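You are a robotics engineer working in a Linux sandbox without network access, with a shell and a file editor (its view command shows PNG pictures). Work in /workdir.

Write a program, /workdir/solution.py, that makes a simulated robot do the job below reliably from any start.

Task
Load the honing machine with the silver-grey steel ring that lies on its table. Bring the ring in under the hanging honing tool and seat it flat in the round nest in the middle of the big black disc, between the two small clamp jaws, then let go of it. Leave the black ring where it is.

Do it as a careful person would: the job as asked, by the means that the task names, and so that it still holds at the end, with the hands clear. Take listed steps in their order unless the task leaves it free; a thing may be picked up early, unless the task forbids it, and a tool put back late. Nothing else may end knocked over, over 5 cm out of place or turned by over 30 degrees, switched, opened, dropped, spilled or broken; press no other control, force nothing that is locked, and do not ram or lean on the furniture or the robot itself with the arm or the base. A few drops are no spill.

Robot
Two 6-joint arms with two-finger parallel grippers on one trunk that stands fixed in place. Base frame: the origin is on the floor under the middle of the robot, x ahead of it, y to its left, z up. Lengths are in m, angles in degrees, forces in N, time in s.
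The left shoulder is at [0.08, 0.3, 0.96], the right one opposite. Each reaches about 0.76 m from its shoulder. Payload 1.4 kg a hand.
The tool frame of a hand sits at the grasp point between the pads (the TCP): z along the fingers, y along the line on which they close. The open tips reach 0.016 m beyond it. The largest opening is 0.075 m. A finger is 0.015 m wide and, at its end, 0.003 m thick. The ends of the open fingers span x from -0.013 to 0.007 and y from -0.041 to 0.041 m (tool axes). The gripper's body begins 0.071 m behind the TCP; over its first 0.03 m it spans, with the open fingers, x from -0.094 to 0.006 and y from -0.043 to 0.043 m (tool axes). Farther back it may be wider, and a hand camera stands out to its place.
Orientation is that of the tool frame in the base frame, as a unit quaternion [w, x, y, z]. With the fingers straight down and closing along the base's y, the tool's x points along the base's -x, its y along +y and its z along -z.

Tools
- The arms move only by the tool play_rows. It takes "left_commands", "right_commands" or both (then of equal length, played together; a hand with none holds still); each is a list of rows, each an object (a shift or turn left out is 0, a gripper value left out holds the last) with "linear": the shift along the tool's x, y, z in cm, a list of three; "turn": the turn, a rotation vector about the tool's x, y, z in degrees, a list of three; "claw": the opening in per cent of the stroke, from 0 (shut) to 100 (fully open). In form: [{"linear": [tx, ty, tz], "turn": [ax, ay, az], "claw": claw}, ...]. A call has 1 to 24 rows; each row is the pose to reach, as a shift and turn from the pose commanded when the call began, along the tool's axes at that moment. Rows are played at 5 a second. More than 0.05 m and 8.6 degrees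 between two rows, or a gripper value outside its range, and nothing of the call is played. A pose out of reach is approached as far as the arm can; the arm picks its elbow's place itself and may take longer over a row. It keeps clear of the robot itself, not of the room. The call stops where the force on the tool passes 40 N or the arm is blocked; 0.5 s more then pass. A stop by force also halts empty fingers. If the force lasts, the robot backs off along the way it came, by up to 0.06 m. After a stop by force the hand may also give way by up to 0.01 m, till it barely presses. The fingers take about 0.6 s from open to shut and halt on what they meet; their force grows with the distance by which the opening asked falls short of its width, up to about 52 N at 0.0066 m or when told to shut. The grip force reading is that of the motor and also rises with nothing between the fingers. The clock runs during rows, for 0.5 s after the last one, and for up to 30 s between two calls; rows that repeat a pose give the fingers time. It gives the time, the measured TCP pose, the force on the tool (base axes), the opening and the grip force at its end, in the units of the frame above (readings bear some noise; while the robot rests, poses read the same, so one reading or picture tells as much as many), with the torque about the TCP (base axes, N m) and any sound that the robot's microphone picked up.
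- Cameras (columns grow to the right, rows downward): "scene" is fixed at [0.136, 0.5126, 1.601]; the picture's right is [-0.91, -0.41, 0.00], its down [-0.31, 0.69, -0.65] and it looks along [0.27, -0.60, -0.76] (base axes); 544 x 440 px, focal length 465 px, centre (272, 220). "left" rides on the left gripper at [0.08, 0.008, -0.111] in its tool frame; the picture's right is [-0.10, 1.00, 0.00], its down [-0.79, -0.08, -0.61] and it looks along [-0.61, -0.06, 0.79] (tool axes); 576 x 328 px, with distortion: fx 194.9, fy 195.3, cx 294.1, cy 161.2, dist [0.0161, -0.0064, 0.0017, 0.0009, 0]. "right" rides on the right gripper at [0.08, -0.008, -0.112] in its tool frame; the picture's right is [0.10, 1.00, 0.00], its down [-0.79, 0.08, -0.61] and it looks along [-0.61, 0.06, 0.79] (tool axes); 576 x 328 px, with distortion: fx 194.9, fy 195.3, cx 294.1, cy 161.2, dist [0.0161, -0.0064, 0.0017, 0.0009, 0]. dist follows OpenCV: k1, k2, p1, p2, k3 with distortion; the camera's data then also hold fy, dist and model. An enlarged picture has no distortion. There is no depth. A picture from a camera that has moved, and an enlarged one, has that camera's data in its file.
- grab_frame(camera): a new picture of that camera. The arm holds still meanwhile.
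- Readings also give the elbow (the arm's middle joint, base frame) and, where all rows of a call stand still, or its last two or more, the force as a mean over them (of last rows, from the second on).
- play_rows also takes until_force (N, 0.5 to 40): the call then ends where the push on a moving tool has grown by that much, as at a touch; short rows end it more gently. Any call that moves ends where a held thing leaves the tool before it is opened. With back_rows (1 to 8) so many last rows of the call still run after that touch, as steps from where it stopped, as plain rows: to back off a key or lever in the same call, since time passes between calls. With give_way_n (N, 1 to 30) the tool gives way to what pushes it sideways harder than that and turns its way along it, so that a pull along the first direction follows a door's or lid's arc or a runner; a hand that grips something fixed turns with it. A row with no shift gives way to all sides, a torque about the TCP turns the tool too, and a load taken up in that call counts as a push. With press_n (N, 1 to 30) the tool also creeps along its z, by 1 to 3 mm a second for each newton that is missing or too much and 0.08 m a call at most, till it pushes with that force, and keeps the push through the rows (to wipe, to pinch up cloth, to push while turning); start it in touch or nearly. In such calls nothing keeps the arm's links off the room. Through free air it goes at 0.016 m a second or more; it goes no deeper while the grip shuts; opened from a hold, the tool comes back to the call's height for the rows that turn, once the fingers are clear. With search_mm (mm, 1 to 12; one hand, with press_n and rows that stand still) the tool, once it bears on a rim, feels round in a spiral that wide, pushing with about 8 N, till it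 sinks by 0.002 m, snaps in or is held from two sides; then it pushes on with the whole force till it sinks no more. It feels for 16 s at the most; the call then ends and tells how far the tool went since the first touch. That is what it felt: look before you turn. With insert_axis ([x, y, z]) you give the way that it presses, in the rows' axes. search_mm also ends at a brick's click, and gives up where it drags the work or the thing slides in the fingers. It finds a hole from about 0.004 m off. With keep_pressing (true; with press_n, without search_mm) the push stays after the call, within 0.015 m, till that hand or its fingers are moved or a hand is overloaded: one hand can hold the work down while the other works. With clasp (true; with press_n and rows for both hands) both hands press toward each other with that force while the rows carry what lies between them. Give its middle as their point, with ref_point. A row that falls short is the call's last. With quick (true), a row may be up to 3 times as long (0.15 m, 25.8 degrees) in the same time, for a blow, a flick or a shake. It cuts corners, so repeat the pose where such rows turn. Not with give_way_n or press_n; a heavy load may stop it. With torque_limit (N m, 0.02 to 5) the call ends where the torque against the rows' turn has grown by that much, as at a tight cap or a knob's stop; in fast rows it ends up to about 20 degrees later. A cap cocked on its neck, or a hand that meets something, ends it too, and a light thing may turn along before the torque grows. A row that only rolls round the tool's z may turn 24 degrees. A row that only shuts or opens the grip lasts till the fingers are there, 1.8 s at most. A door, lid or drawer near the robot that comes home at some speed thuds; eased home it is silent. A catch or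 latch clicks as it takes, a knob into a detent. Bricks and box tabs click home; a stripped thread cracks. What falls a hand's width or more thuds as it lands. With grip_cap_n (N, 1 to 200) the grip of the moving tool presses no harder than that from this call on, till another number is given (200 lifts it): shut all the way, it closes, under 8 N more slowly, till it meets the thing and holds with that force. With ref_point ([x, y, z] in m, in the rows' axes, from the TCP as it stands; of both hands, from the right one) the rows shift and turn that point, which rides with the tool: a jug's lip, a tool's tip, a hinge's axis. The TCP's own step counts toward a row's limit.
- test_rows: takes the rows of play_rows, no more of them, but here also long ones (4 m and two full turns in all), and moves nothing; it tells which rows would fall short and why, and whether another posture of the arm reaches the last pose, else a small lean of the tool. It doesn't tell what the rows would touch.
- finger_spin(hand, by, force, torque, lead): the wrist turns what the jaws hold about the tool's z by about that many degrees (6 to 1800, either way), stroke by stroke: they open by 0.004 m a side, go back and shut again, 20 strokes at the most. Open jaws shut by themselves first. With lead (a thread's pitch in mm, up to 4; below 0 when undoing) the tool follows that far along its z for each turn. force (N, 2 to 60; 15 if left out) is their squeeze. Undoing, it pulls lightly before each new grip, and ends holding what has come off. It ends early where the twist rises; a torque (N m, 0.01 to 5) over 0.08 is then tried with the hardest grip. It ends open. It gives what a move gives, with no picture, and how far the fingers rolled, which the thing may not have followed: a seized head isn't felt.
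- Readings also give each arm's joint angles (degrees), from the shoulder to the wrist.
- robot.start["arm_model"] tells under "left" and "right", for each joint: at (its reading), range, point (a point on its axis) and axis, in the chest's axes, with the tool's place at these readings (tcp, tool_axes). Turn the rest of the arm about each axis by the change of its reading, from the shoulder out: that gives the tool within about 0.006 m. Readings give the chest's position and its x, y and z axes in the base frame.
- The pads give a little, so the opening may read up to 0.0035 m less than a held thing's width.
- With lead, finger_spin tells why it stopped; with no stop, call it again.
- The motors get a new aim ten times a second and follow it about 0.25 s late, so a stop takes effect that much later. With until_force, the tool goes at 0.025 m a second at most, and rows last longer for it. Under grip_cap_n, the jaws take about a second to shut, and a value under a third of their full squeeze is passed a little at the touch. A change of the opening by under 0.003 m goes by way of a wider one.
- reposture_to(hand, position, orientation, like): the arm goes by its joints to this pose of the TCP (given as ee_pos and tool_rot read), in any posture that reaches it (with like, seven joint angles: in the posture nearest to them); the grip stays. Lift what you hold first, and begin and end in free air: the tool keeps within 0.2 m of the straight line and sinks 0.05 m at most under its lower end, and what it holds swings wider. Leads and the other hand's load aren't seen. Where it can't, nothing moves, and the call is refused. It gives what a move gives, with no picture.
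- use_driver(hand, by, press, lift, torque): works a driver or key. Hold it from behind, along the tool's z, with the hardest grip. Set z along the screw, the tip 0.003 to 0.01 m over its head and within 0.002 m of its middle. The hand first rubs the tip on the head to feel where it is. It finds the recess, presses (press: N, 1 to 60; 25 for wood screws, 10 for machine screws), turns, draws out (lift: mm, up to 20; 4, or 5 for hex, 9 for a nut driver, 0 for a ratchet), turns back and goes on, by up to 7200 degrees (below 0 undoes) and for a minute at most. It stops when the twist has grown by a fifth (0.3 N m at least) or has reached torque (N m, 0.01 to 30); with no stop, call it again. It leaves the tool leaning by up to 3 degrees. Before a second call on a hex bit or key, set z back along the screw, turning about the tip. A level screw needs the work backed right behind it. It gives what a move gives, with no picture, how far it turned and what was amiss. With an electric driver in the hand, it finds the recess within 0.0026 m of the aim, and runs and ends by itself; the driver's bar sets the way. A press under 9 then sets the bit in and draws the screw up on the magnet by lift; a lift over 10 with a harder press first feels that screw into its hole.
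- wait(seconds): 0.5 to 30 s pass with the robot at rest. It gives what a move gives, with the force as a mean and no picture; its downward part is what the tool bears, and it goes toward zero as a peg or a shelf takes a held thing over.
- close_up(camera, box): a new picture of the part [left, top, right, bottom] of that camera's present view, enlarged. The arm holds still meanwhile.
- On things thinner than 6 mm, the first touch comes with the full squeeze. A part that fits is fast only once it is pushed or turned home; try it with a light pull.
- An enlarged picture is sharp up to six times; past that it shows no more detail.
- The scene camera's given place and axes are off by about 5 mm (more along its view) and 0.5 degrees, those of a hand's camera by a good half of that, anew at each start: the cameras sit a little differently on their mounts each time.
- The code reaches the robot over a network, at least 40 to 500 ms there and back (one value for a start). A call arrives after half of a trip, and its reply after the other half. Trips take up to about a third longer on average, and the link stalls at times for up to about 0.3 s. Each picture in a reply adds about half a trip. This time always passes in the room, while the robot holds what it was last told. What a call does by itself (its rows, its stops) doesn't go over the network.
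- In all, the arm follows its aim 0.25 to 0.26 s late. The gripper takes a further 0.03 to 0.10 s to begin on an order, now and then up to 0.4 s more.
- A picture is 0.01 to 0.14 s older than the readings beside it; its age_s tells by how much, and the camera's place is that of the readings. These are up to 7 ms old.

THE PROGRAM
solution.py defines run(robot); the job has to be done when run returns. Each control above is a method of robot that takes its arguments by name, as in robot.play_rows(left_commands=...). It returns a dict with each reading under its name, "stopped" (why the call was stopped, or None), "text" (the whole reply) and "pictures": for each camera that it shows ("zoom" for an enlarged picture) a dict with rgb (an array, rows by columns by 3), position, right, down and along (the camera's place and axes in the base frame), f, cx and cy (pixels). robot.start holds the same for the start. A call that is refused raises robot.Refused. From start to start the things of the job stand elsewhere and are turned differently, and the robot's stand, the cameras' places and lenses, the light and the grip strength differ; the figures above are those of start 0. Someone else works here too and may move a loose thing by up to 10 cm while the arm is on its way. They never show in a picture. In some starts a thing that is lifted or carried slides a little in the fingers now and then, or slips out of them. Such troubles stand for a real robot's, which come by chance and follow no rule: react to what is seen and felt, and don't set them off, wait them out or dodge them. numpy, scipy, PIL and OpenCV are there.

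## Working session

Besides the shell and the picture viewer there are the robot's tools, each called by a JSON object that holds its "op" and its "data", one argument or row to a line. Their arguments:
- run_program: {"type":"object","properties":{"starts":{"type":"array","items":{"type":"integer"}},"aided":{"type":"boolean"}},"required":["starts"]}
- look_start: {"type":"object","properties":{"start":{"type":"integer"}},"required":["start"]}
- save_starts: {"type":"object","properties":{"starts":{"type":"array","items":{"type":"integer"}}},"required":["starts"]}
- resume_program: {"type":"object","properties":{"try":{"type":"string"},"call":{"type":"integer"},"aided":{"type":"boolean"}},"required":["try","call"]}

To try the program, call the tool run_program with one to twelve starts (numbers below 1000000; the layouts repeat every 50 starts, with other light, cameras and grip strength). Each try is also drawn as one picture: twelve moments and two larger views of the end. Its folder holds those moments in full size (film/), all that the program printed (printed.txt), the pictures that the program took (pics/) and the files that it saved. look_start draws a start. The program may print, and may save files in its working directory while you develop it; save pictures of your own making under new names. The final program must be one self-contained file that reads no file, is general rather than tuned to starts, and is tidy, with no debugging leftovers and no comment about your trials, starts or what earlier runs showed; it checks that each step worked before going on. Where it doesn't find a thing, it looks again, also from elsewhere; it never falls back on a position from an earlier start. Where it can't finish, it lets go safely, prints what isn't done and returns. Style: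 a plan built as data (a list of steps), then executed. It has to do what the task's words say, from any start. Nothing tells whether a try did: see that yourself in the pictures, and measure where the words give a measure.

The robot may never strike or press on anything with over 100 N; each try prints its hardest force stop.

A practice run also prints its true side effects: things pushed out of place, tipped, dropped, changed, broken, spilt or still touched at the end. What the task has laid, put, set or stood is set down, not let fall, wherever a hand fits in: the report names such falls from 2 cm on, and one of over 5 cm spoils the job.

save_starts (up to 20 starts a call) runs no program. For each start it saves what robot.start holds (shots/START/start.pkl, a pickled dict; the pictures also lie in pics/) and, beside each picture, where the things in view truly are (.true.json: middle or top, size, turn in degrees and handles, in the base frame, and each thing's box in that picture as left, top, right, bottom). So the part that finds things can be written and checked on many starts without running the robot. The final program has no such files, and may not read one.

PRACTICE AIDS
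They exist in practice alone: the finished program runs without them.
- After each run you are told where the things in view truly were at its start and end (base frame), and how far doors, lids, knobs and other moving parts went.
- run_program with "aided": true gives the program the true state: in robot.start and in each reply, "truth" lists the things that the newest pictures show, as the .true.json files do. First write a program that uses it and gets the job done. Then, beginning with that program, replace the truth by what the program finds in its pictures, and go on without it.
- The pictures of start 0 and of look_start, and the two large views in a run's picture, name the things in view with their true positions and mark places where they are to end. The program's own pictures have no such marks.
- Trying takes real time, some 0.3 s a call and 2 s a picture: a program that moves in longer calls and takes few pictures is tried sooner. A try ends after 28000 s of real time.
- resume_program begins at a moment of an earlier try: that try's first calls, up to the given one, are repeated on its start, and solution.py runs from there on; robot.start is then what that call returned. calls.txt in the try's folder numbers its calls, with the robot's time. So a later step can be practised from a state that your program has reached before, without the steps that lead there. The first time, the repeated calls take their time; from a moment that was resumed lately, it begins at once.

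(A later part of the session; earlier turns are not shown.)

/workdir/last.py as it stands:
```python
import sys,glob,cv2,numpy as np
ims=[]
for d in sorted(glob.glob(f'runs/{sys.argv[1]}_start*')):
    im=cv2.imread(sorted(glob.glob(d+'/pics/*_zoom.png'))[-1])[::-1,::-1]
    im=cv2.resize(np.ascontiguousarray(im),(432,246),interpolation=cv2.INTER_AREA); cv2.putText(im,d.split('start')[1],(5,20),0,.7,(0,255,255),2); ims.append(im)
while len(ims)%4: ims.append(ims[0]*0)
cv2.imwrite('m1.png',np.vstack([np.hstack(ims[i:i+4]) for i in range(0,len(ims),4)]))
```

{"op": "run_program", "data": {
  "starts": [1040,1101,1152,1203,1254,1305,1356,1407,1458,1509,1560,1611]
}}

```text
start 1040: the program ran to its end; ended at 63 s after 32 calls; force stops 0; side effects: none; picture: runs/037_start1040/film.png
truly, at the start (base frame, m): raw ring middle [0.455, 0.015, 0.871], turned -23.0 degrees; honing nest top [0.68, 0.07, 0.89], turned -90.0 degrees; master ring middle [0.477, 0.187, 0.871], turned -90.0 degrees; clamp jaw middle [0.68, 0.139, 0.909], slid to -0.0 (shut 0.0, open 0.022); clamp jaw middle [0.68, 0.001, 0.909], slid to -0.0 (shut 0.0, open 0.022)
truly, at the end (base frame, m): raw ring middle [0.679, 0.072, 0.901], turned -15.0 degrees; honing nest top [0.68, 0.07, 0.89], turned -90.0 degrees; master ring middle [0.477, 0.187, 0.871], turned -90.0 degrees; clamp jaw middle [0.68, 0.139, 0.909], slid to -0.0 (shut 0.0, open 0.022); clamp jaw middle [0.68, 0.001, 0.909], slid to -0.0 (shut 0.0, open 0.022); honing mandrel middle [0.68, 0.07, 1.196], turned to 0.0 degrees (shut 0.0, open 360.0)
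truly, parts that move: clamp jaw slides from 0 (shut) to 22 (open) mm: -0 at the start, -0 to -0 on the way, -0 at the end; honing mandrel turns from 0 (shut) to 360 (open) degrees: 0 at the start, 0 to 0 on the way, 0 at the end
Done: the ring lies flat in the nest.

start 1101: the program ran to its end; ended at 53 s after 31 calls; force stops 0; side effects: none; picture: runs/037_start1101/film.png
truly, at the start (base frame, m): raw ring middle [0.439, -0.102, 0.871], turned -89.0 degrees; honing nest top [0.63, -0.03, 0.89], turned -90.0 degrees; master ring middle [0.46, 0.128, 0.871], turned -90.0 degrees; clamp jaw middle [0.63, -0.099, 0.909], slid to -0.0 (shut 0.0, open 0.022); clamp jaw middle [0.63, 0.039, 0.909], slid to -0.0 (shut 0.0, open 0.022)
truly, at the end (base frame, m): raw ring middle [0.629, -0.031, 0.901], turned -97.0 degrees; honing nest top [0.63, -0.03, 0.89], turned -90.0 degrees; master ring middle [0.46, 0.128, 0.871], turned -90.0 degrees; clamp jaw middle [0.63, -0.099, 0.909], slid to -0.0 (shut 0.0, open 0.022); clamp jaw middle [0.63, 0.039, 0.909], slid to -0.0 (shut 0.0, open 0.022); honing mandrel middle [0.63, -0.03, 1.196], turned to 0.0 degrees (shut 0.0, open 360.0)
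truly, parts that move: clamp jaw slides from 0 (shut) to 22 (open) mm: -0 at the start, -0 to -0 on the way, -0 at the end; honing mandrel turns from 0 (shut) to 360 (open) degrees: 0 at the start, 0 to 0 on the way, 0 at the end
Done: the ring lies flat in the nest.

start 1152: the program ran to its end; ended at 60 s after 33 calls; force stops 0; side effects: none; picture: runs/037_start1152/film.png
truly, at the start (base frame, m): raw ring middle [0.478, -0.021, 0.871], turned -47.0 degrees; honing nest top [0.68, 0.02, 0.89], turned -90.0 degrees; master ring middle [0.486, 0.137, 0.871], turned -90.0 degrees; clamp jaw middle [0.68, 0.089, 0.909], slid to -0.0 (shut 0.0, open 0.022); clamp jaw middle [0.68, -0.049, 0.909], slid to -0.0 (shut 0.0, open 0.022)
truly, at the end (base frame, m): raw ring middle [0.68, 0.02, 0.901], turned -30.0 degrees; honing nest top [0.68, 0.02, 0.89], turned -90.0 degrees; master ring middle [0.486, 0.137, 0.871], turned -90.0 degrees; clamp jaw middle [0.68, 0.089, 0.909], slid to -0.0 (shut 0.0, open 0.022); clamp jaw middle [0.68, -0.049, 0.909], slid to -0.0 (shut 0.0, open 0.022); honing mandrel middle [0.68, 0.02, 1.196], turned to 0.0 degrees (shut 0.0, open 360.0)
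truly, parts that move: clamp jaw slides from 0 (shut) to 22 (open) mm: -0 at the start, -0 to -0 on the way, -0 at the end; honing mandrel turns from 0 (shut) to 360 (open) degrees: 0 at the start, 0 to 0 on the way, 0 at the end
Done: the ring lies flat in the nest.

start 1203: the program ran to its end; ended at 56 s after 33 calls; force stops 0; side effects: none; picture: runs/037_start1203/film.png
truly, at the start (base frame, m): raw ring middle [0.485, -0.117, 0.871], turned 38.0 degrees; honing nest top [0.68, -0.03, 0.89], turned -90.0 degrees; master ring middle [0.488, 0.087, 0.871], turned -90.0 degrees; clamp jaw middle [0.68, -0.099, 0.909], slid to -0.0 (shut 0.0, open 0.022); clamp jaw middle [0.68, 0.039, 0.909], slid to -0.0 (shut 0.0, open 0.022)
truly, at the end (base frame, m): raw ring middle [0.679, -0.031, 0.901], turned 35.0 degrees; honing nest top [0.68, -0.03, 0.89], turned -90.0 degrees; master ring middle [0.488, 0.087, 0.871], turned -90.0 degrees; clamp jaw middle [0.68, -0.099, 0.909], slid to -0.0 (shut 0.0, open 0.022); clamp jaw middle [0.68, 0.039, 0.909], slid to -0.0 (shut 0.0, open 0.022); honing mandrel middle [0.68, -0.03, 1.196], turned to 0.0 degrees (shut 0.0, open 360.0)
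truly, parts that move: clamp jaw slides from 0 (shut) to 22 (open) mm: -0 at the start, -0 to -0 on the way, -0 at the end; honing mandrel turns from 0 (shut) to 360 (open) degrees: 0 at the start, 0 to 0 on the way, 0 at the end
Done: the ring lies flat in the nest.

start 1254: the program ran to its end; ended at 56 s after 31 calls; force stops 0; side effects: none; picture: runs/037_start1254/film.png
truly, at the start (base frame, m): raw ring middle [0.426, -0.125, 0.871], turned 7.0 degrees; honing nest top [0.63, -0.03, 0.89], turned -90.0 degrees; master ring middle [0.46, 0.116, 0.871], turned -90.0 degrees; clamp jaw middle [0.63, -0.099, 0.909], slid to -0.0 (shut 0.0, open 0.022); clamp jaw middle [0.63, 0.039, 0.909], slid to -0.0 (shut 0.0, open 0.022)
truly, at the end (base frame, m): raw ring middle [0.63, -0.032, 0.901], turned -2.0 degrees; honing nest top [0.63, -0.03, 0.89], turned -90.0 degrees; master ring middle [0.46, 0.116, 0.871], turned -90.0 degrees; clamp jaw middle [0.63, -0.099, 0.909], slid to -0.0 (shut 0.0, open 0.022); clamp jaw middle [0.63, 0.039, 0.909], slid to -0.0 (shut 0.0, open 0.022); honing mandrel middle [0.63, -0.03, 1.196], turned to 0.0 degrees (shut 0.0, open 360.0)
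truly, parts that move: clamp jaw slides from 0 (shut) to 22 (open) mm: -0 at the start, -0 to -0 on the way, -0 at the end; honing mandrel turns from 0 (shut) to 360 (open) degrees: 0 at the start, 0 to 0 on the way, 0 at the end
Done: the ring lies flat in the nest.

start 1305: the program ran to its end; ended at 68 s after 33 calls; force stops 0; side effects: none; picture: runs/037_start1305/film.png
truly, at the start (base frame, m): raw ring middle [0.472, -0.062, 0.871], turned 150.0 degrees; honing nest top [0.68, 0.02, 0.89], turned -90.0 degrees; master ring middle [0.479, 0.137, 0.871], turned -90.0 degrees; clamp jaw middle [0.68, 0.089, 0.909], slid to -0.0 (shut 0.0, open 0.022); clamp jaw middle [0.68, -0.049, 0.909], slid to -0.0 (shut 0.0, open 0.022)
truly, at the end (base frame, m): raw ring middle [0.679, 0.02, 0.901], turned 174.0 degrees; honing nest top [0.68, 0.02, 0.89], turned -90.0 degrees; master ring middle [0.479, 0.137, 0.871], turned -90.0 degrees; clamp jaw middle [0.68, 0.089, 0.909], slid to -0.0 (shut 0.0, open 0.022); clamp jaw middle [0.68, -0.049, 0.909], slid to -0.0 (shut 0.0, open 0.022); honing mandrel middle [0.68, 0.02, 1.196], turned to 0.0 degrees (shut 0.0, open 360.0)
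truly, parts that move: clamp jaw slides from 0 (shut) to 22 (open) mm: -0 at the start, -0 to -0 on the way, -0 at the end; honing mandrel turns from 0 (shut) to 360 (open) degrees: 0 at the start, 0 to 0 on the way, 0 at the end
Done: the ring lies flat in the nest.

start 1356: the program ran to its end; ended at 66 s after 37 calls; force stops 0; side effects: none; picture: runs/037_start1356/film.png
truly, at the start (base frame, m): raw ring middle [0.52, -0.045, 0.871], turned -157.0 degrees; honing nest top [0.73, 0.02, 0.89], turned -90.0 degrees; master ring middle [0.526, 0.137, 0.871], turned -90.0 degrees; clamp jaw middle [0.73, 0.089, 0.909], slid to -0.0 (shut 0.0, open 0.022); clamp jaw middle [0.73, -0.049, 0.909], slid to -0.0 (shut 0.0, open 0.022)
truly, at the end (base frame, m): raw ring middle [0.729, 0.019, 0.901], turned -163.0 degrees; honing nest top [0.73, 0.02, 0.89], turned -90.0 degrees; master ring middle [0.526, 0.137, 0.871], turned -90.0 degrees; clamp jaw middle [0.73, 0.089, 0.909], slid to -0.0 (shut 0.0, open 0.022); clamp jaw middle [0.73, -0.049, 0.909], slid to -0.0 (shut 0.0, open 0.022); honing mandrel middle [0.73, 0.02, 1.196], turned to 0.0 degrees (shut 0.0, open 360.0)
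truly, parts that move: clamp jaw slides from 0 (shut) to 22 (open) mm: -0 at the start, -0 to -0 on the way, -0 at the end; honing mandrel turns from 0 (shut) to 360 (open) degrees: 0 at the start, 0 to 0 on the way, 0 at the end
Done: the ring lies flat in the nest.

start 1407: the program ran to its end; ended at 64 s after 31 calls; force stops 0; side effects: none; picture: runs/037_start1407/film.png
truly, at the start (base frame, m): raw ring middle [0.421, -0.128, 0.871], turned 87.0 degrees; honing nest top [0.63, -0.03, 0.89], turned -90.0 degrees; master ring middle [0.444, 0.087, 0.871], turned -90.0 degrees; clamp jaw middle [0.63, -0.099, 0.909], slid to -0.0 (shut 0.0, open 0.022); clamp jaw middle [0.63, 0.039, 0.909], slid to -0.0 (shut 0.0, open 0.022)
truly, at the end (base frame, m): raw ring middle [0.63, -0.031, 0.901], turned 79.0 degrees; honing nest top [0.63, -0.03, 0.89], turned -90.0 degrees; master ring middle [0.444, 0.087, 0.871], turned -90.0 degrees; clamp jaw middle [0.63, -0.099, 0.909], slid to -0.0 (shut 0.0, open 0.022); clamp jaw middle [0.63, 0.039, 0.909], slid to -0.0 (shut 0.0, open 0.022); honing mandrel middle [0.63, -0.03, 1.196], turned to 0.0 degrees (shut 0.0, open 360.0)
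truly, parts that move: clamp jaw slides from 0 (shut) to 22 (open) mm: -0 at the start, -0 to -0 on the way, -0 at the end; honing mandrel turns from 0 (shut) to 360 (open) degrees: 0 at the start, 0 to 0 on the way, 0 at the end
Done: the ring lies flat in the nest.

start 1458: the program ran to its end; ended at 58 s after 31 calls; force stops 0; side effects: none; picture: runs/037_start1458/film.png
truly, at the start (base frame, m): raw ring middle [0.467, -0.096, 0.871], turned -90.0 degrees; honing nest top [0.68, -0.03, 0.89], turned -90.0 degrees; master ring middle [0.51, 0.087, 0.871], turned -90.0 degrees; clamp jaw middle [0.68, -0.099, 0.909], slid to -0.0 (shut 0.0, open 0.022); clamp jaw middle [0.68, 0.039, 0.909], slid to -0.0 (shut 0.0, open 0.022)
truly, at the end (base frame, m): raw ring middle [0.679, -0.031, 0.901], turned -97.0 degrees; honing nest top [0.68, -0.03, 0.89], turned -90.0 degrees; master ring middle [0.51, 0.087, 0.871], turned -90.0 degrees; clamp jaw middle [0.68, -0.099, 0.909], slid to -0.0 (shut 0.0, open 0.022); clamp jaw middle [0.68, 0.039, 0.909], slid to -0.0 (shut 0.0, open 0.022); honing mandrel middle [0.68, -0.03, 1.196], turned to 0.0 degrees (shut 0.0, open 360.0)
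truly, parts that move: clamp jaw slides from 0 (shut) to 22 (open) mm: -0 at the start, -0 to -0 on the way, -0 at the end; honing mandrel turns from 0 (shut) to 360 (open) degrees: 0 at the start, 0 to 0 on the way, 0 at the end
Done: the ring lies flat in the nest.

start 1509: the program ran to its end; ended at 62 s after 38 calls; force stops 0; side effects: none; picture: runs/037_start1509/film.png
truly, at the start (base frame, m): raw ring middle [0.472, -0.065, 0.871], turned 138.0 degrees; honing nest top [0.68, 0.02, 0.89], turned -90.0 degrees; master ring middle [0.51, 0.154, 0.871], turned -90.0 degrees; clamp jaw middle [0.68, 0.089, 0.909], slid to -0.0 (shut 0.0, open 0.022); clamp jaw middle [0.68, -0.049, 0.909], slid to -0.0 (shut 0.0, open 0.022)
truly, at the end (base frame, m): raw ring middle [0.679, 0.021, 0.901], turned 161.0 degrees; honing nest top [0.68, 0.02, 0.89], turned -90.0 degrees; master ring middle [0.51, 0.154, 0.871], turned -90.0 degrees; clamp jaw middle [0.68, 0.089, 0.909], slid to -0.0 (shut 0.0, open 0.022); clamp jaw middle [0.68, -0.049, 0.909], slid to -0.0 (shut 0.0, open 0.022); honing mandrel middle [0.68, 0.02, 1.196], turned to 0.0 degrees (shut 0.0, open 360.0)
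truly, parts that move: clamp jaw slides from 0 (shut) to 22 (open) mm: -0 at the start, -0 to -0 on the way, -0 at the end; honing mandrel turns from 0 (shut) to 360 (open) degrees: 0 at the start, 0 to 0 on the way, 0 at the end
Done: the ring lies flat in the nest.

start 1560: the program ran to its end; ended at 66 s after 33 calls; force stops 0; side effects: none; picture: runs/037_start1560/film.png
truly, at the start (base frame, m): raw ring middle [0.472, -0.057, 0.871], turned -65.0 degrees; honing nest top [0.68, 0.02, 0.89], turned -90.0 degrees; master ring middle [0.474, 0.137, 0.871], turned -90.0 degrees; clamp jaw middle [0.68, 0.089, 0.909], slid to -0.0 (shut 0.0, open 0.022); clamp jaw middle [0.68, -0.049, 0.909], slid to -0.0 (shut 0.0, open 0.022)
truly, at the end (base frame, m): raw ring middle [0.679, 0.02, 0.901], turned -45.0 degrees; honing nest top [0.68, 0.02, 0.89], turned -90.0 degrees; master ring middle [0.474, 0.137, 0.871], turned -90.0 degrees; clamp jaw middle [0.68, 0.089, 0.909], slid to -0.0 (shut 0.0, open 0.022); clamp jaw middle [0.68, -0.049, 0.909], slid to -0.0 (shut 0.0, open 0.022); honing mandrel middle [0.68, 0.02, 1.196], turned to 0.0 degrees (shut 0.0, open 360.0)
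truly, parts that move: clamp jaw slides from 0 (shut) to 22 (open) mm: -0 at the start, -0 to -0 on the way, -0 at the end; honing mandrel turns from 0 (shut) to 360 (open) degrees: 0 at the start, 0 to 0 on the way, 0 at the end
Done: the ring lies flat in the nest.

start 1611: the program ran to its end; ended at 69 s after 34 calls; force stops 0; side effects: none; picture: runs/037_start1611/film.png
truly, at the start (base frame, m): raw ring middle [0.517, -0.044, 0.871], turned 15.0 degrees; honing nest top [0.73, 0.02, 0.89], turned -90.0 degrees; master ring middle [0.56, 0.177, 0.871], turned -90.0 degrees; clamp jaw middle [0.73, 0.089, 0.909], slid to -0.0 (shut 0.0, open 0.022); clamp jaw middle [0.73, -0.049, 0.909], slid to -0.0 (shut 0.0, open 0.022)
truly, at the end (base frame, m): raw ring middle [0.731, 0.019, 0.901], turned 18.0 degrees; honing nest top [0.73, 0.02, 0.89], turned -90.0 degrees; master ring middle [0.56, 0.177, 0.871], turned -90.0 degrees; clamp jaw middle [0.73, 0.089, 0.909], slid to -0.0 (shut 0.0, open 0.022); clamp jaw middle [0.73, -0.049, 0.909], slid to -0.0 (shut 0.0, open 0.022); honing mandrel middle [0.73, 0.02, 1.196], turned to 0.0 degrees (shut 0.0, open 360.0)
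truly, parts that move: clamp jaw slides from 0 (shut) to 22 (open) mm: -0 at the start, -0 to -0 on the way, -0 at the end; honing mandrel turns from 0 (shut) to 360 (open) degrees: 0 at the start, 0 to 0 on the way, 0 at the end
Done: the ring lies flat in the nest.
```

```bash
cd /workdir; python3 last.py 037; cp solution.py good_v4.py; rm -rf src_v4; cp -r src src_v4
```

```text
(no output)
```

View /workdir/m1.png

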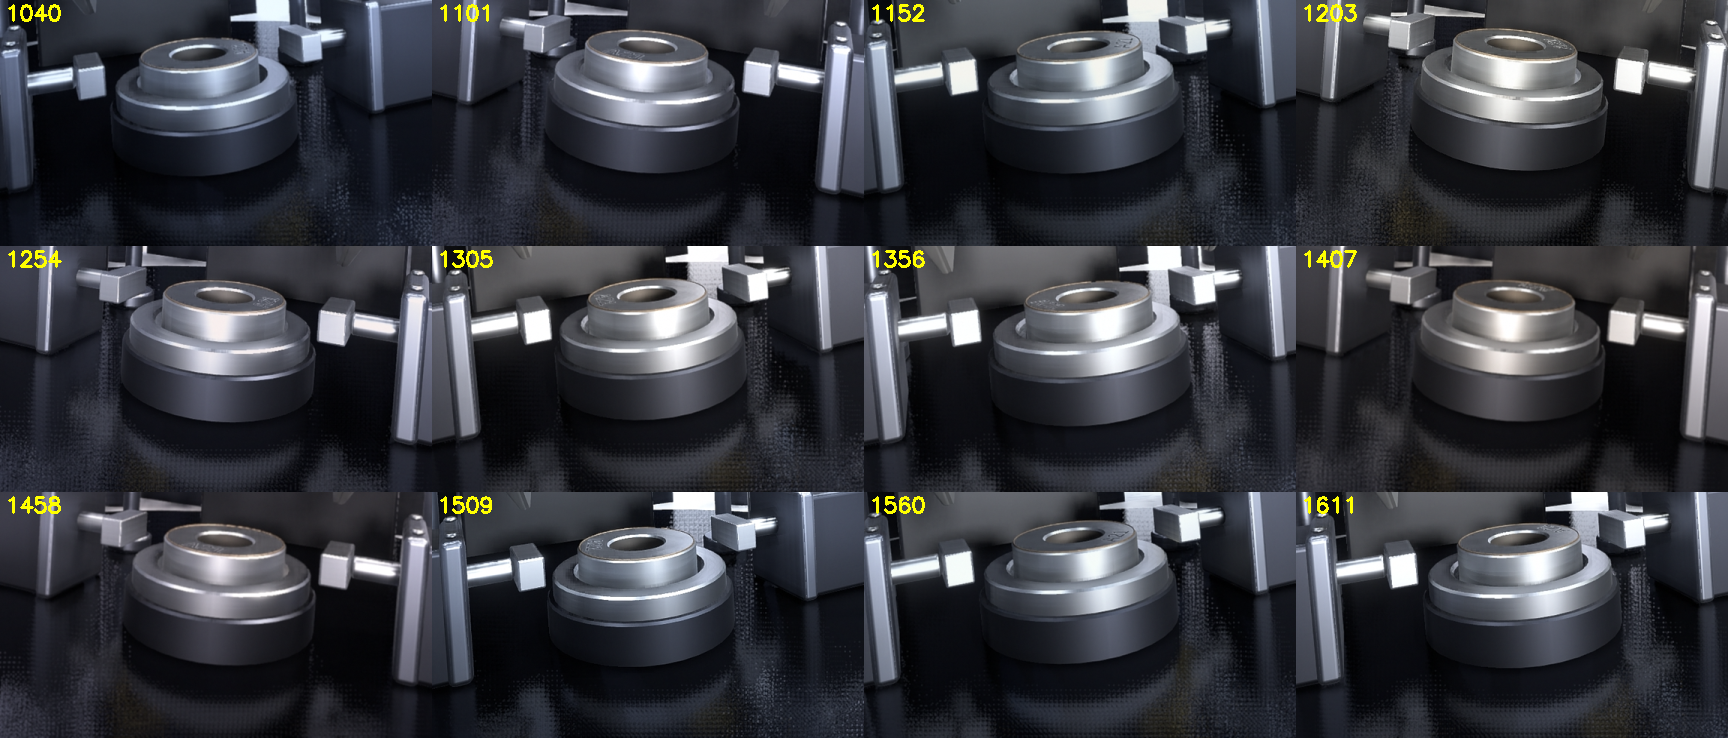

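{"op": "run_program", "data": {
  "starts": [2012,2113,2214,2315,2416,2517,2618,2719,2820,2921,3022,3123]
}}

```text
start 2012: the program ran to its end; ended at 80 s after 39 calls; force stops 0; side effects: none; picture: runs/038_start2012/film.png
truly, at the start (base frame, m): raw ring middle [0.521, 0.004, 0.871], turned -40.0 degrees; honing nest top [0.73, 0.07, 0.89], turned -90.0 degrees; master ring middle [0.56, 0.226, 0.871], turned -90.0 degrees; clamp jaw middle [0.73, 0.139, 0.909], slid to -0.0 (shut 0.0, open 0.022); clamp jaw middle [0.73, 0.001, 0.909], slid to -0.0 (shut 0.0, open 0.022)
truly, at the end (base frame, m): raw ring middle [0.73, 0.07, 0.901], turned -24.0 degrees; honing nest top [0.73, 0.07, 0.89], turned -90.0 degrees; master ring middle [0.56, 0.226, 0.871], turned -90.0 degrees; clamp jaw middle [0.73, 0.139, 0.909], slid to -0.0 (shut 0.0, open 0.022); clamp jaw middle [0.73, 0.001, 0.909], slid to -0.0 (shut 0.0, open 0.022); honing mandrel middle [0.73, 0.07, 1.196], turned to 0.0 degrees (shut 0.0, open 360.0)
truly, parts that move: clamp jaw slides from 0 (shut) to 22 (open) mm: -0 at the start, -0 to -0 on the way, -0 at the end; honing mandrel turns from 0 (shut) to 360 (open) degrees: 0 at the start, 0 to 0 on the way, 0 at the end
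Done: the ring lies flat in the nest.

start 2113: the program ran to its end; ended at 56 s after 29 calls; force stops 0; side effects: none; picture: runs/038_start2113/film.png
truly, at the start (base frame, m): raw ring middle [0.515, -0.027, 0.871], turned 62.0 degrees; honing nest top [0.73, 0.02, 0.89], turned -90.0 degrees; master ring middle [0.533, 0.137, 0.871], turned -90.0 degrees; clamp jaw middle [0.73, 0.089, 0.909], slid to -0.0 (shut 0.0, open 0.022); clamp jaw middle [0.73, -0.049, 0.909], slid to -0.0 (shut 0.0, open 0.022)
truly, at the end (base frame, m): raw ring middle [0.728, 0.02, 0.901], turned 55.0 degrees; honing nest top [0.73, 0.02, 0.89], turned -90.0 degrees; master ring middle [0.533, 0.137, 0.871], turned -90.0 degrees; clamp jaw middle [0.73, 0.089, 0.909], slid to -0.0 (shut 0.0, open 0.022); clamp jaw middle [0.73, -0.049, 0.909], slid to -0.0 (shut 0.0, open 0.022); honing mandrel middle [0.73, 0.02, 1.196], turned to 0.0 degrees (shut 0.0, open 360.0)
truly, parts that move: clamp jaw slides from 0 (shut) to 22 (open) mm: -0 at the start, -0 to -0 on the way, -0 at the end; honing mandrel turns from 0 (shut) to 360 (open) degrees: 0 at the start, 0 to 0 on the way, 0 at the end
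Done: the ring lies flat in the nest.

start 2214: the program ran to its end; ended at 60 s after 35 calls; force stops 0; side effects: none; picture: runs/038_start2214/film.png
truly, at the start (base frame, m): raw ring middle [0.456, 0.031, 0.871], turned -86.0 degrees; honing nest top [0.68, 0.07, 0.89], turned -90.0 degrees; master ring middle [0.473, 0.187, 0.871], turned -90.0 degrees; clamp jaw middle [0.68, 0.139, 0.909], slid to -0.0 (shut 0.0, open 0.022); clamp jaw middle [0.68, 0.001, 0.909], slid to -0.0 (shut 0.0, open 0.022)
truly, at the end (base frame, m): raw ring middle [0.679, 0.07, 0.901], turned -79.0 degrees; honing nest top [0.68, 0.07, 0.89], turned -90.0 degrees; master ring middle [0.473, 0.187, 0.871], turned -90.0 degrees; clamp jaw middle [0.68, 0.139, 0.909], slid to -0.0 (shut 0.0, open 0.022); clamp jaw middle [0.68, 0.001, 0.909], slid to -0.0 (shut 0.0, open 0.022); honing mandrel middle [0.68, 0.07, 1.196], turned to 0.0 degrees (shut 0.0, open 360.0)
truly, parts that move: clamp jaw slides from 0 (shut) to 22 (open) mm: -0 at the start, -0 to -0 on the way, -0 at the end; honing mandrel turns from 0 (shut) to 360 (open) degrees: 0 at the start, 0 to 0 on the way, 0 at the end
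Done: the ring lies flat in the nest.

start 2315: the program ran to its end; ended at 54 s after 31 calls; force stops 0; side effects: none; picture: runs/038_start2315/film.png
truly, at the start (base frame, m): raw ring middle [0.5, -0.09, 0.871], turned 165.0 degrees; honing nest top [0.73, -0.03, 0.89], turned -90.0 degrees; master ring middle [0.525, 0.087, 0.871], turned -90.0 degrees; clamp jaw middle [0.73, -0.099, 0.909], slid to -0.0 (shut 0.0, open 0.022); clamp jaw middle [0.73, 0.039, 0.909], slid to -0.0 (shut 0.0, open 0.022)
truly, at the end (base frame, m): raw ring middle [0.73, -0.03, 0.901], turned 173.0 degrees; honing nest top [0.73, -0.03, 0.89], turned -90.0 degrees; master ring middle [0.525, 0.087, 0.871], turned -90.0 degrees; clamp jaw middle [0.73, -0.099, 0.909], slid to -0.0 (shut 0.0, open 0.022); clamp jaw middle [0.73, 0.039, 0.909], slid to -0.0 (shut 0.0, open 0.022); honing mandrel middle [0.73, -0.03, 1.196], turned to 0.0 degrees (shut 0.0, open 360.0)
truly, parts that move: clamp jaw slides from 0 (shut) to 22 (open) mm: -0 at the start, -0 to -0 on the way, -0 at the end; honing mandrel turns from 0 (shut) to 360 (open) degrees: 0 at the start, 0 to 0 on the way, 0 at the end
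Done: the ring lies flat in the nest.

start 2416: the program ran to its end; ended at 61 s after 33 calls; force stops 0; side effects: none; picture: runs/038_start2416/film.png
truly, at the start (base frame, m): raw ring middle [0.525, -0.048, 0.871], turned -160.0 degrees; honing nest top [0.73, 0.02, 0.89], turned -90.0 degrees; master ring middle [0.56, 0.165, 0.871], turned -90.0 degrees; clamp jaw middle [0.73, 0.089, 0.909], slid to -0.0 (shut 0.0, open 0.022); clamp jaw middle [0.73, -0.049, 0.909], slid to -0.0 (shut 0.0, open 0.022)
truly, at the end (base frame, m): raw ring middle [0.73, 0.02, 0.901], turned -150.0 degrees; honing nest top [0.73, 0.02, 0.89], turned -90.0 degrees; master ring middle [0.56, 0.165, 0.871], turned -90.0 degrees; clamp jaw middle [0.73, 0.089, 0.909], slid to -0.0 (shut 0.0, open 0.022); clamp jaw middle [0.73, -0.049, 0.909], slid to -0.0 (shut 0.0, open 0.022); honing mandrel middle [0.73, 0.02, 1.196], turned to 0.0 degrees (shut 0.0, open 360.0)
truly, parts that move: clamp jaw slides from 0 (shut) to 22 (open) mm: -0 at the start, -0 to -0 on the way, -0 at the end; honing mandrel turns from 0 (shut) to 360 (open) degrees: 0 at the start, 0 to 0 on the way, 0 at the end
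Done: the ring lies flat in the nest.

start 2517: the program ran to its end; ended at 63 s after 31 calls; force stops 0; side effects: none; picture: runs/038_start2517/film.png
truly, at the start (base frame, m): raw ring middle [0.474, -0.006, 0.871], turned -88.0 degrees; honing nest top [0.68, 0.07, 0.89], turned -90.0 degrees; master ring middle [0.478, 0.187, 0.871], turned -90.0 degrees; clamp jaw middle [0.68, 0.139, 0.909], slid to -0.0 (shut 0.0, open 0.022); clamp jaw middle [0.68, 0.001, 0.909], slid to -0.0 (shut 0.0, open 0.022)
truly, at the end (base frame, m): raw ring middle [0.679, 0.07, 0.901], turned -69.0 degrees; honing nest top [0.68, 0.07, 0.89], turned -90.0 degrees; master ring middle [0.478, 0.187, 0.871], turned -90.0 degrees; clamp jaw middle [0.68, 0.139, 0.909], slid to -0.0 (shut 0.0, open 0.022); clamp jaw middle [0.68, 0.001, 0.909], slid to -0.0 (shut 0.0, open 0.022); honing mandrel middle [0.68, 0.07, 1.196], turned to 0.0 degrees (shut 0.0, open 360.0)
truly, parts that move: clamp jaw slides from 0 (shut) to 22 (open) mm: -0 at the start, -0 to -0 on the way, -0 at the end; honing mandrel turns from 0 (shut) to 360 (open) degrees: 0 at the start, 0 to 0 on the way, 0 at the end
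Done: the ring lies flat in the nest.

start 2618: the program ran to its end; ended at 54 s after 29 calls; force stops 0; side effects: none; picture: runs/038_start2618/film.png
truly, at the start (base frame, m): raw ring middle [0.518, -0.056, 0.871], turned -101.0 degrees; honing nest top [0.73, 0.02, 0.89], turned -90.0 degrees; master ring middle [0.56, 0.174, 0.871], turned -90.0 degrees; clamp jaw middle [0.73, 0.089, 0.909], slid to -0.0 (shut 0.0, open 0.022); clamp jaw middle [0.73, -0.049, 0.909], slid to -0.0 (shut 0.0, open 0.022)
truly, at the end (base frame, m): raw ring middle [0.729, 0.02, 0.901], turned -81.0 degrees; honing nest top [0.73, 0.02, 0.89], turned -90.0 degrees; master ring middle [0.56, 0.174, 0.871], turned -90.0 degrees; clamp jaw middle [0.73, 0.089, 0.909], slid to -0.0 (shut 0.0, open 0.022); clamp jaw middle [0.73, -0.049, 0.909], slid to -0.0 (shut 0.0, open 0.022); honing mandrel middle [0.73, 0.02, 1.196], turned to 0.0 degrees (shut 0.0, open 360.0)
truly, parts that move: clamp jaw slides from 0 (shut) to 22 (open) mm: -0 at the start, -0 to -0 on the way, -0 at the end; honing mandrel turns from 0 (shut) to 360 (open) degrees: 0 at the start, 0 to 0 on the way, 0 at the end
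Done: the ring lies flat in the nest.

start 2719: the program ran to its end; ended at 58 s after 31 calls; force stops 0; side effects: none; picture: runs/038_start2719/film.png
truly, at the start (base frame, m): raw ring middle [0.486, -0.088, 0.871], turned 3.0 degrees; honing nest top [0.68, -0.03, 0.89], turned -90.0 degrees; master ring middle [0.494, 0.087, 0.871], turned -90.0 degrees; clamp jaw middle [0.68, -0.099, 0.909], slid to -0.0 (shut 0.0, open 0.022); clamp jaw middle [0.68, 0.039, 0.909], slid to -0.0 (shut 0.0, open 0.022)
truly, at the end (base frame, m): raw ring middle [0.68, -0.031, 0.901], turned -4.0 degrees; honing nest top [0.68, -0.03, 0.89], turned -90.0 degrees; master ring middle [0.494, 0.087, 0.871], turned -90.0 degrees; clamp jaw middle [0.68, -0.099, 0.909], slid to -0.0 (shut 0.0, open 0.022); clamp jaw middle [0.68, 0.039, 0.909], slid to -0.0 (shut 0.0, open 0.022); honing mandrel middle [0.68, -0.03, 1.196], turned to 0.0 degrees (shut 0.0, open 360.0)
truly, parts that move: clamp jaw slides from 0 (shut) to 22 (open) mm: -0 at the start, -0 to -0 on the way, -0 at the end; honing mandrel turns from 0 (shut) to 360 (open) degrees: 0 at the start, 0 to 0 on the way, 0 at the end
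Done: the ring lies flat in the nest.

start 2820: the program ran to its end; ended at 82 s after 35 calls; force stops 0; side effects: none; picture: runs/038_start2820/film.png
truly, at the start (base frame, m): raw ring middle [0.478, -0.067, 0.871], turned 92.0 degrees; honing nest top [0.68, 0.02, 0.89], turned -90.0 degrees; clamp jaw middle [0.68, 0.089, 0.909], slid to -0.0 (shut 0.0, open 0.022); clamp jaw middle [0.68, -0.049, 0.909], slid to -0.0 (shut 0.0, open 0.022)
truly, at the end (base frame, m): raw ring middle [0.678, 0.021, 0.901], turned 114.0 degrees; honing nest top [0.68, 0.02, 0.89], turned -90.0 degrees; master ring middle [0.51, 0.173, 0.871], turned -90.0 degrees; clamp jaw middle [0.68, 0.089, 0.909], slid to -0.0 (shut 0.0, open 0.022); clamp jaw middle [0.68, -0.049, 0.909], slid to -0.0 (shut 0.0, open 0.022); honing mandrel middle [0.68, 0.02, 1.196], turned to 0.0 degrees (shut 0.0, open 360.0)
truly, parts that move: clamp jaw slides from 0 (shut) to 22 (open) mm: -0 at the start, -0 to -0 on the way, -0 at the end; honing mandrel turns from 0 (shut) to 360 (open) degrees: 0 at the start, 0 to 0 on the way, 0 at the end
Done: the ring lies flat in the nest.

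start 2921: the program ran to its end; ended at 51 s after 29 calls; force stops 0; side effects: none; picture: runs/038_start2921/film.png
truly, at the start (base frame, m): raw ring middle [0.469, -0.078, 0.871], turned 33.0 degrees; honing nest top [0.68, -0.03, 0.89], turned -90.0 degrees; master ring middle [0.51, 0.129, 0.871], turned -90.0 degrees; clamp jaw middle [0.68, -0.099, 0.909], slid to -0.0 (shut 0.0, open 0.022); clamp jaw middle [0.68, 0.039, 0.909], slid to -0.0 (shut 0.0, open 0.022)
truly, at the end (base frame, m): raw ring middle [0.679, -0.031, 0.901], turned 25.0 degrees; honing nest top [0.68, -0.03, 0.89], turned -90.0 degrees; master ring middle [0.51, 0.129, 0.871], turned -90.0 degrees; clamp jaw middle [0.68, -0.099, 0.909], slid to -0.0 (shut 0.0, open 0.022); clamp jaw middle [0.68, 0.039, 0.909], slid to -0.0 (shut 0.0, open 0.022); honing mandrel middle [0.68, -0.03, 1.196], turned to 0.0 degrees (shut 0.0, open 360.0)
truly, parts that move: clamp jaw slides from 0 (shut) to 22 (open) mm: -0 at the start, -0 to -0 on the way, -0 at the end; honing mandrel turns from 0 (shut) to 360 (open) degrees: 0 at the start, 0 to 0 on the way, 0 at the end
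Done: the ring lies flat in the nest.

start 3022: the program ran to its end; ended at 55 s after 32 calls; force stops 0; side effects: none; picture: runs/038_start3022/film.png
truly, at the start (base frame, m): raw ring middle [0.469, -0.068, 0.871], turned -141.0 degrees; honing nest top [0.68, 0.02, 0.89], turned -90.0 degrees; clamp jaw middle [0.68, 0.089, 0.909], slid to -0.0 (shut 0.0, open 0.022); clamp jaw middle [0.68, -0.049, 0.909], slid to -0.0 (shut 0.0, open 0.022)
truly, at the end (base frame, m): raw ring middle [0.68, 0.021, 0.901], turned -118.0 degrees; honing nest top [0.68, 0.02, 0.89], turned -90.0 degrees; master ring middle [0.51, 0.17, 0.871], turned -90.0 degrees; clamp jaw middle [0.68, 0.089, 0.909], slid to -0.0 (shut 0.0, open 0.022); clamp jaw middle [0.68, -0.049, 0.909], slid to -0.0 (shut 0.0, open 0.022); honing mandrel middle [0.68, 0.02, 1.196], turned to 0.0 degrees (shut 0.0, open 360.0)
truly, parts that move: clamp jaw slides from 0 (shut) to 22 (open) mm: -0 at the start, -0 to -0 on the way, -0 at the end; honing mandrel turns from 0 (shut) to 360 (open) degrees: 0 at the start, 0 to 0 on the way, 0 at the end
Done: the ring lies flat in the nest.

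start 3123: the program ran to its end; ended at 55 s after 31 calls; force stops 0; side effects: none; picture: runs/038_start3123/film.png
truly, at the start (base frame, m): raw ring middle [0.474, -0.066, 0.871], turned -128.0 degrees; honing nest top [0.68, 0.02, 0.89], turned -90.0 degrees; master ring middle [0.51, 0.173, 0.871], turned -90.0 degrees; clamp jaw middle [0.68, 0.089, 0.909], slid to -0.0 (shut 0.0, open 0.022); clamp jaw middle [0.68, -0.049, 0.909], slid to -0.0 (shut 0.0, open 0.022)
truly, at the end (base frame, m): raw ring middle [0.679, 0.02, 0.901], turned -107.0 degrees; honing nest top [0.68, 0.02, 0.89], turned -90.0 degrees; master ring middle [0.51, 0.173, 0.871], turned -90.0 degrees; clamp jaw middle [0.68, 0.089, 0.909], slid to -0.0 (shut 0.0, open 0.022); clamp jaw middle [0.68, -0.049, 0.909], slid to -0.0 (shut 0.0, open 0.022); honing mandrel middle [0.68, 0.02, 1.196], turned to 0.0 degrees (shut 0.0, open 360.0)
truly, parts that move: clamp jaw slides from 0 (shut) to 22 (open) mm: -0 at the start, -0 to -0 on the way, -0 at the end; honing mandrel turns from 0 (shut) to 360 (open) degrees: 0 at the start, 0 to 0 on the way, 0 at the end
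Done: the ring lies flat in the nest.
```

```bash
cd /workdir; cmp solution.py good_v4.py && echo "solution.py unchanged"; ls -d runs/03[7-9]* runs/04* 2>/dev/null | wc -l; python3 last.py 038
```

```text
solution.py unchanged
24
```

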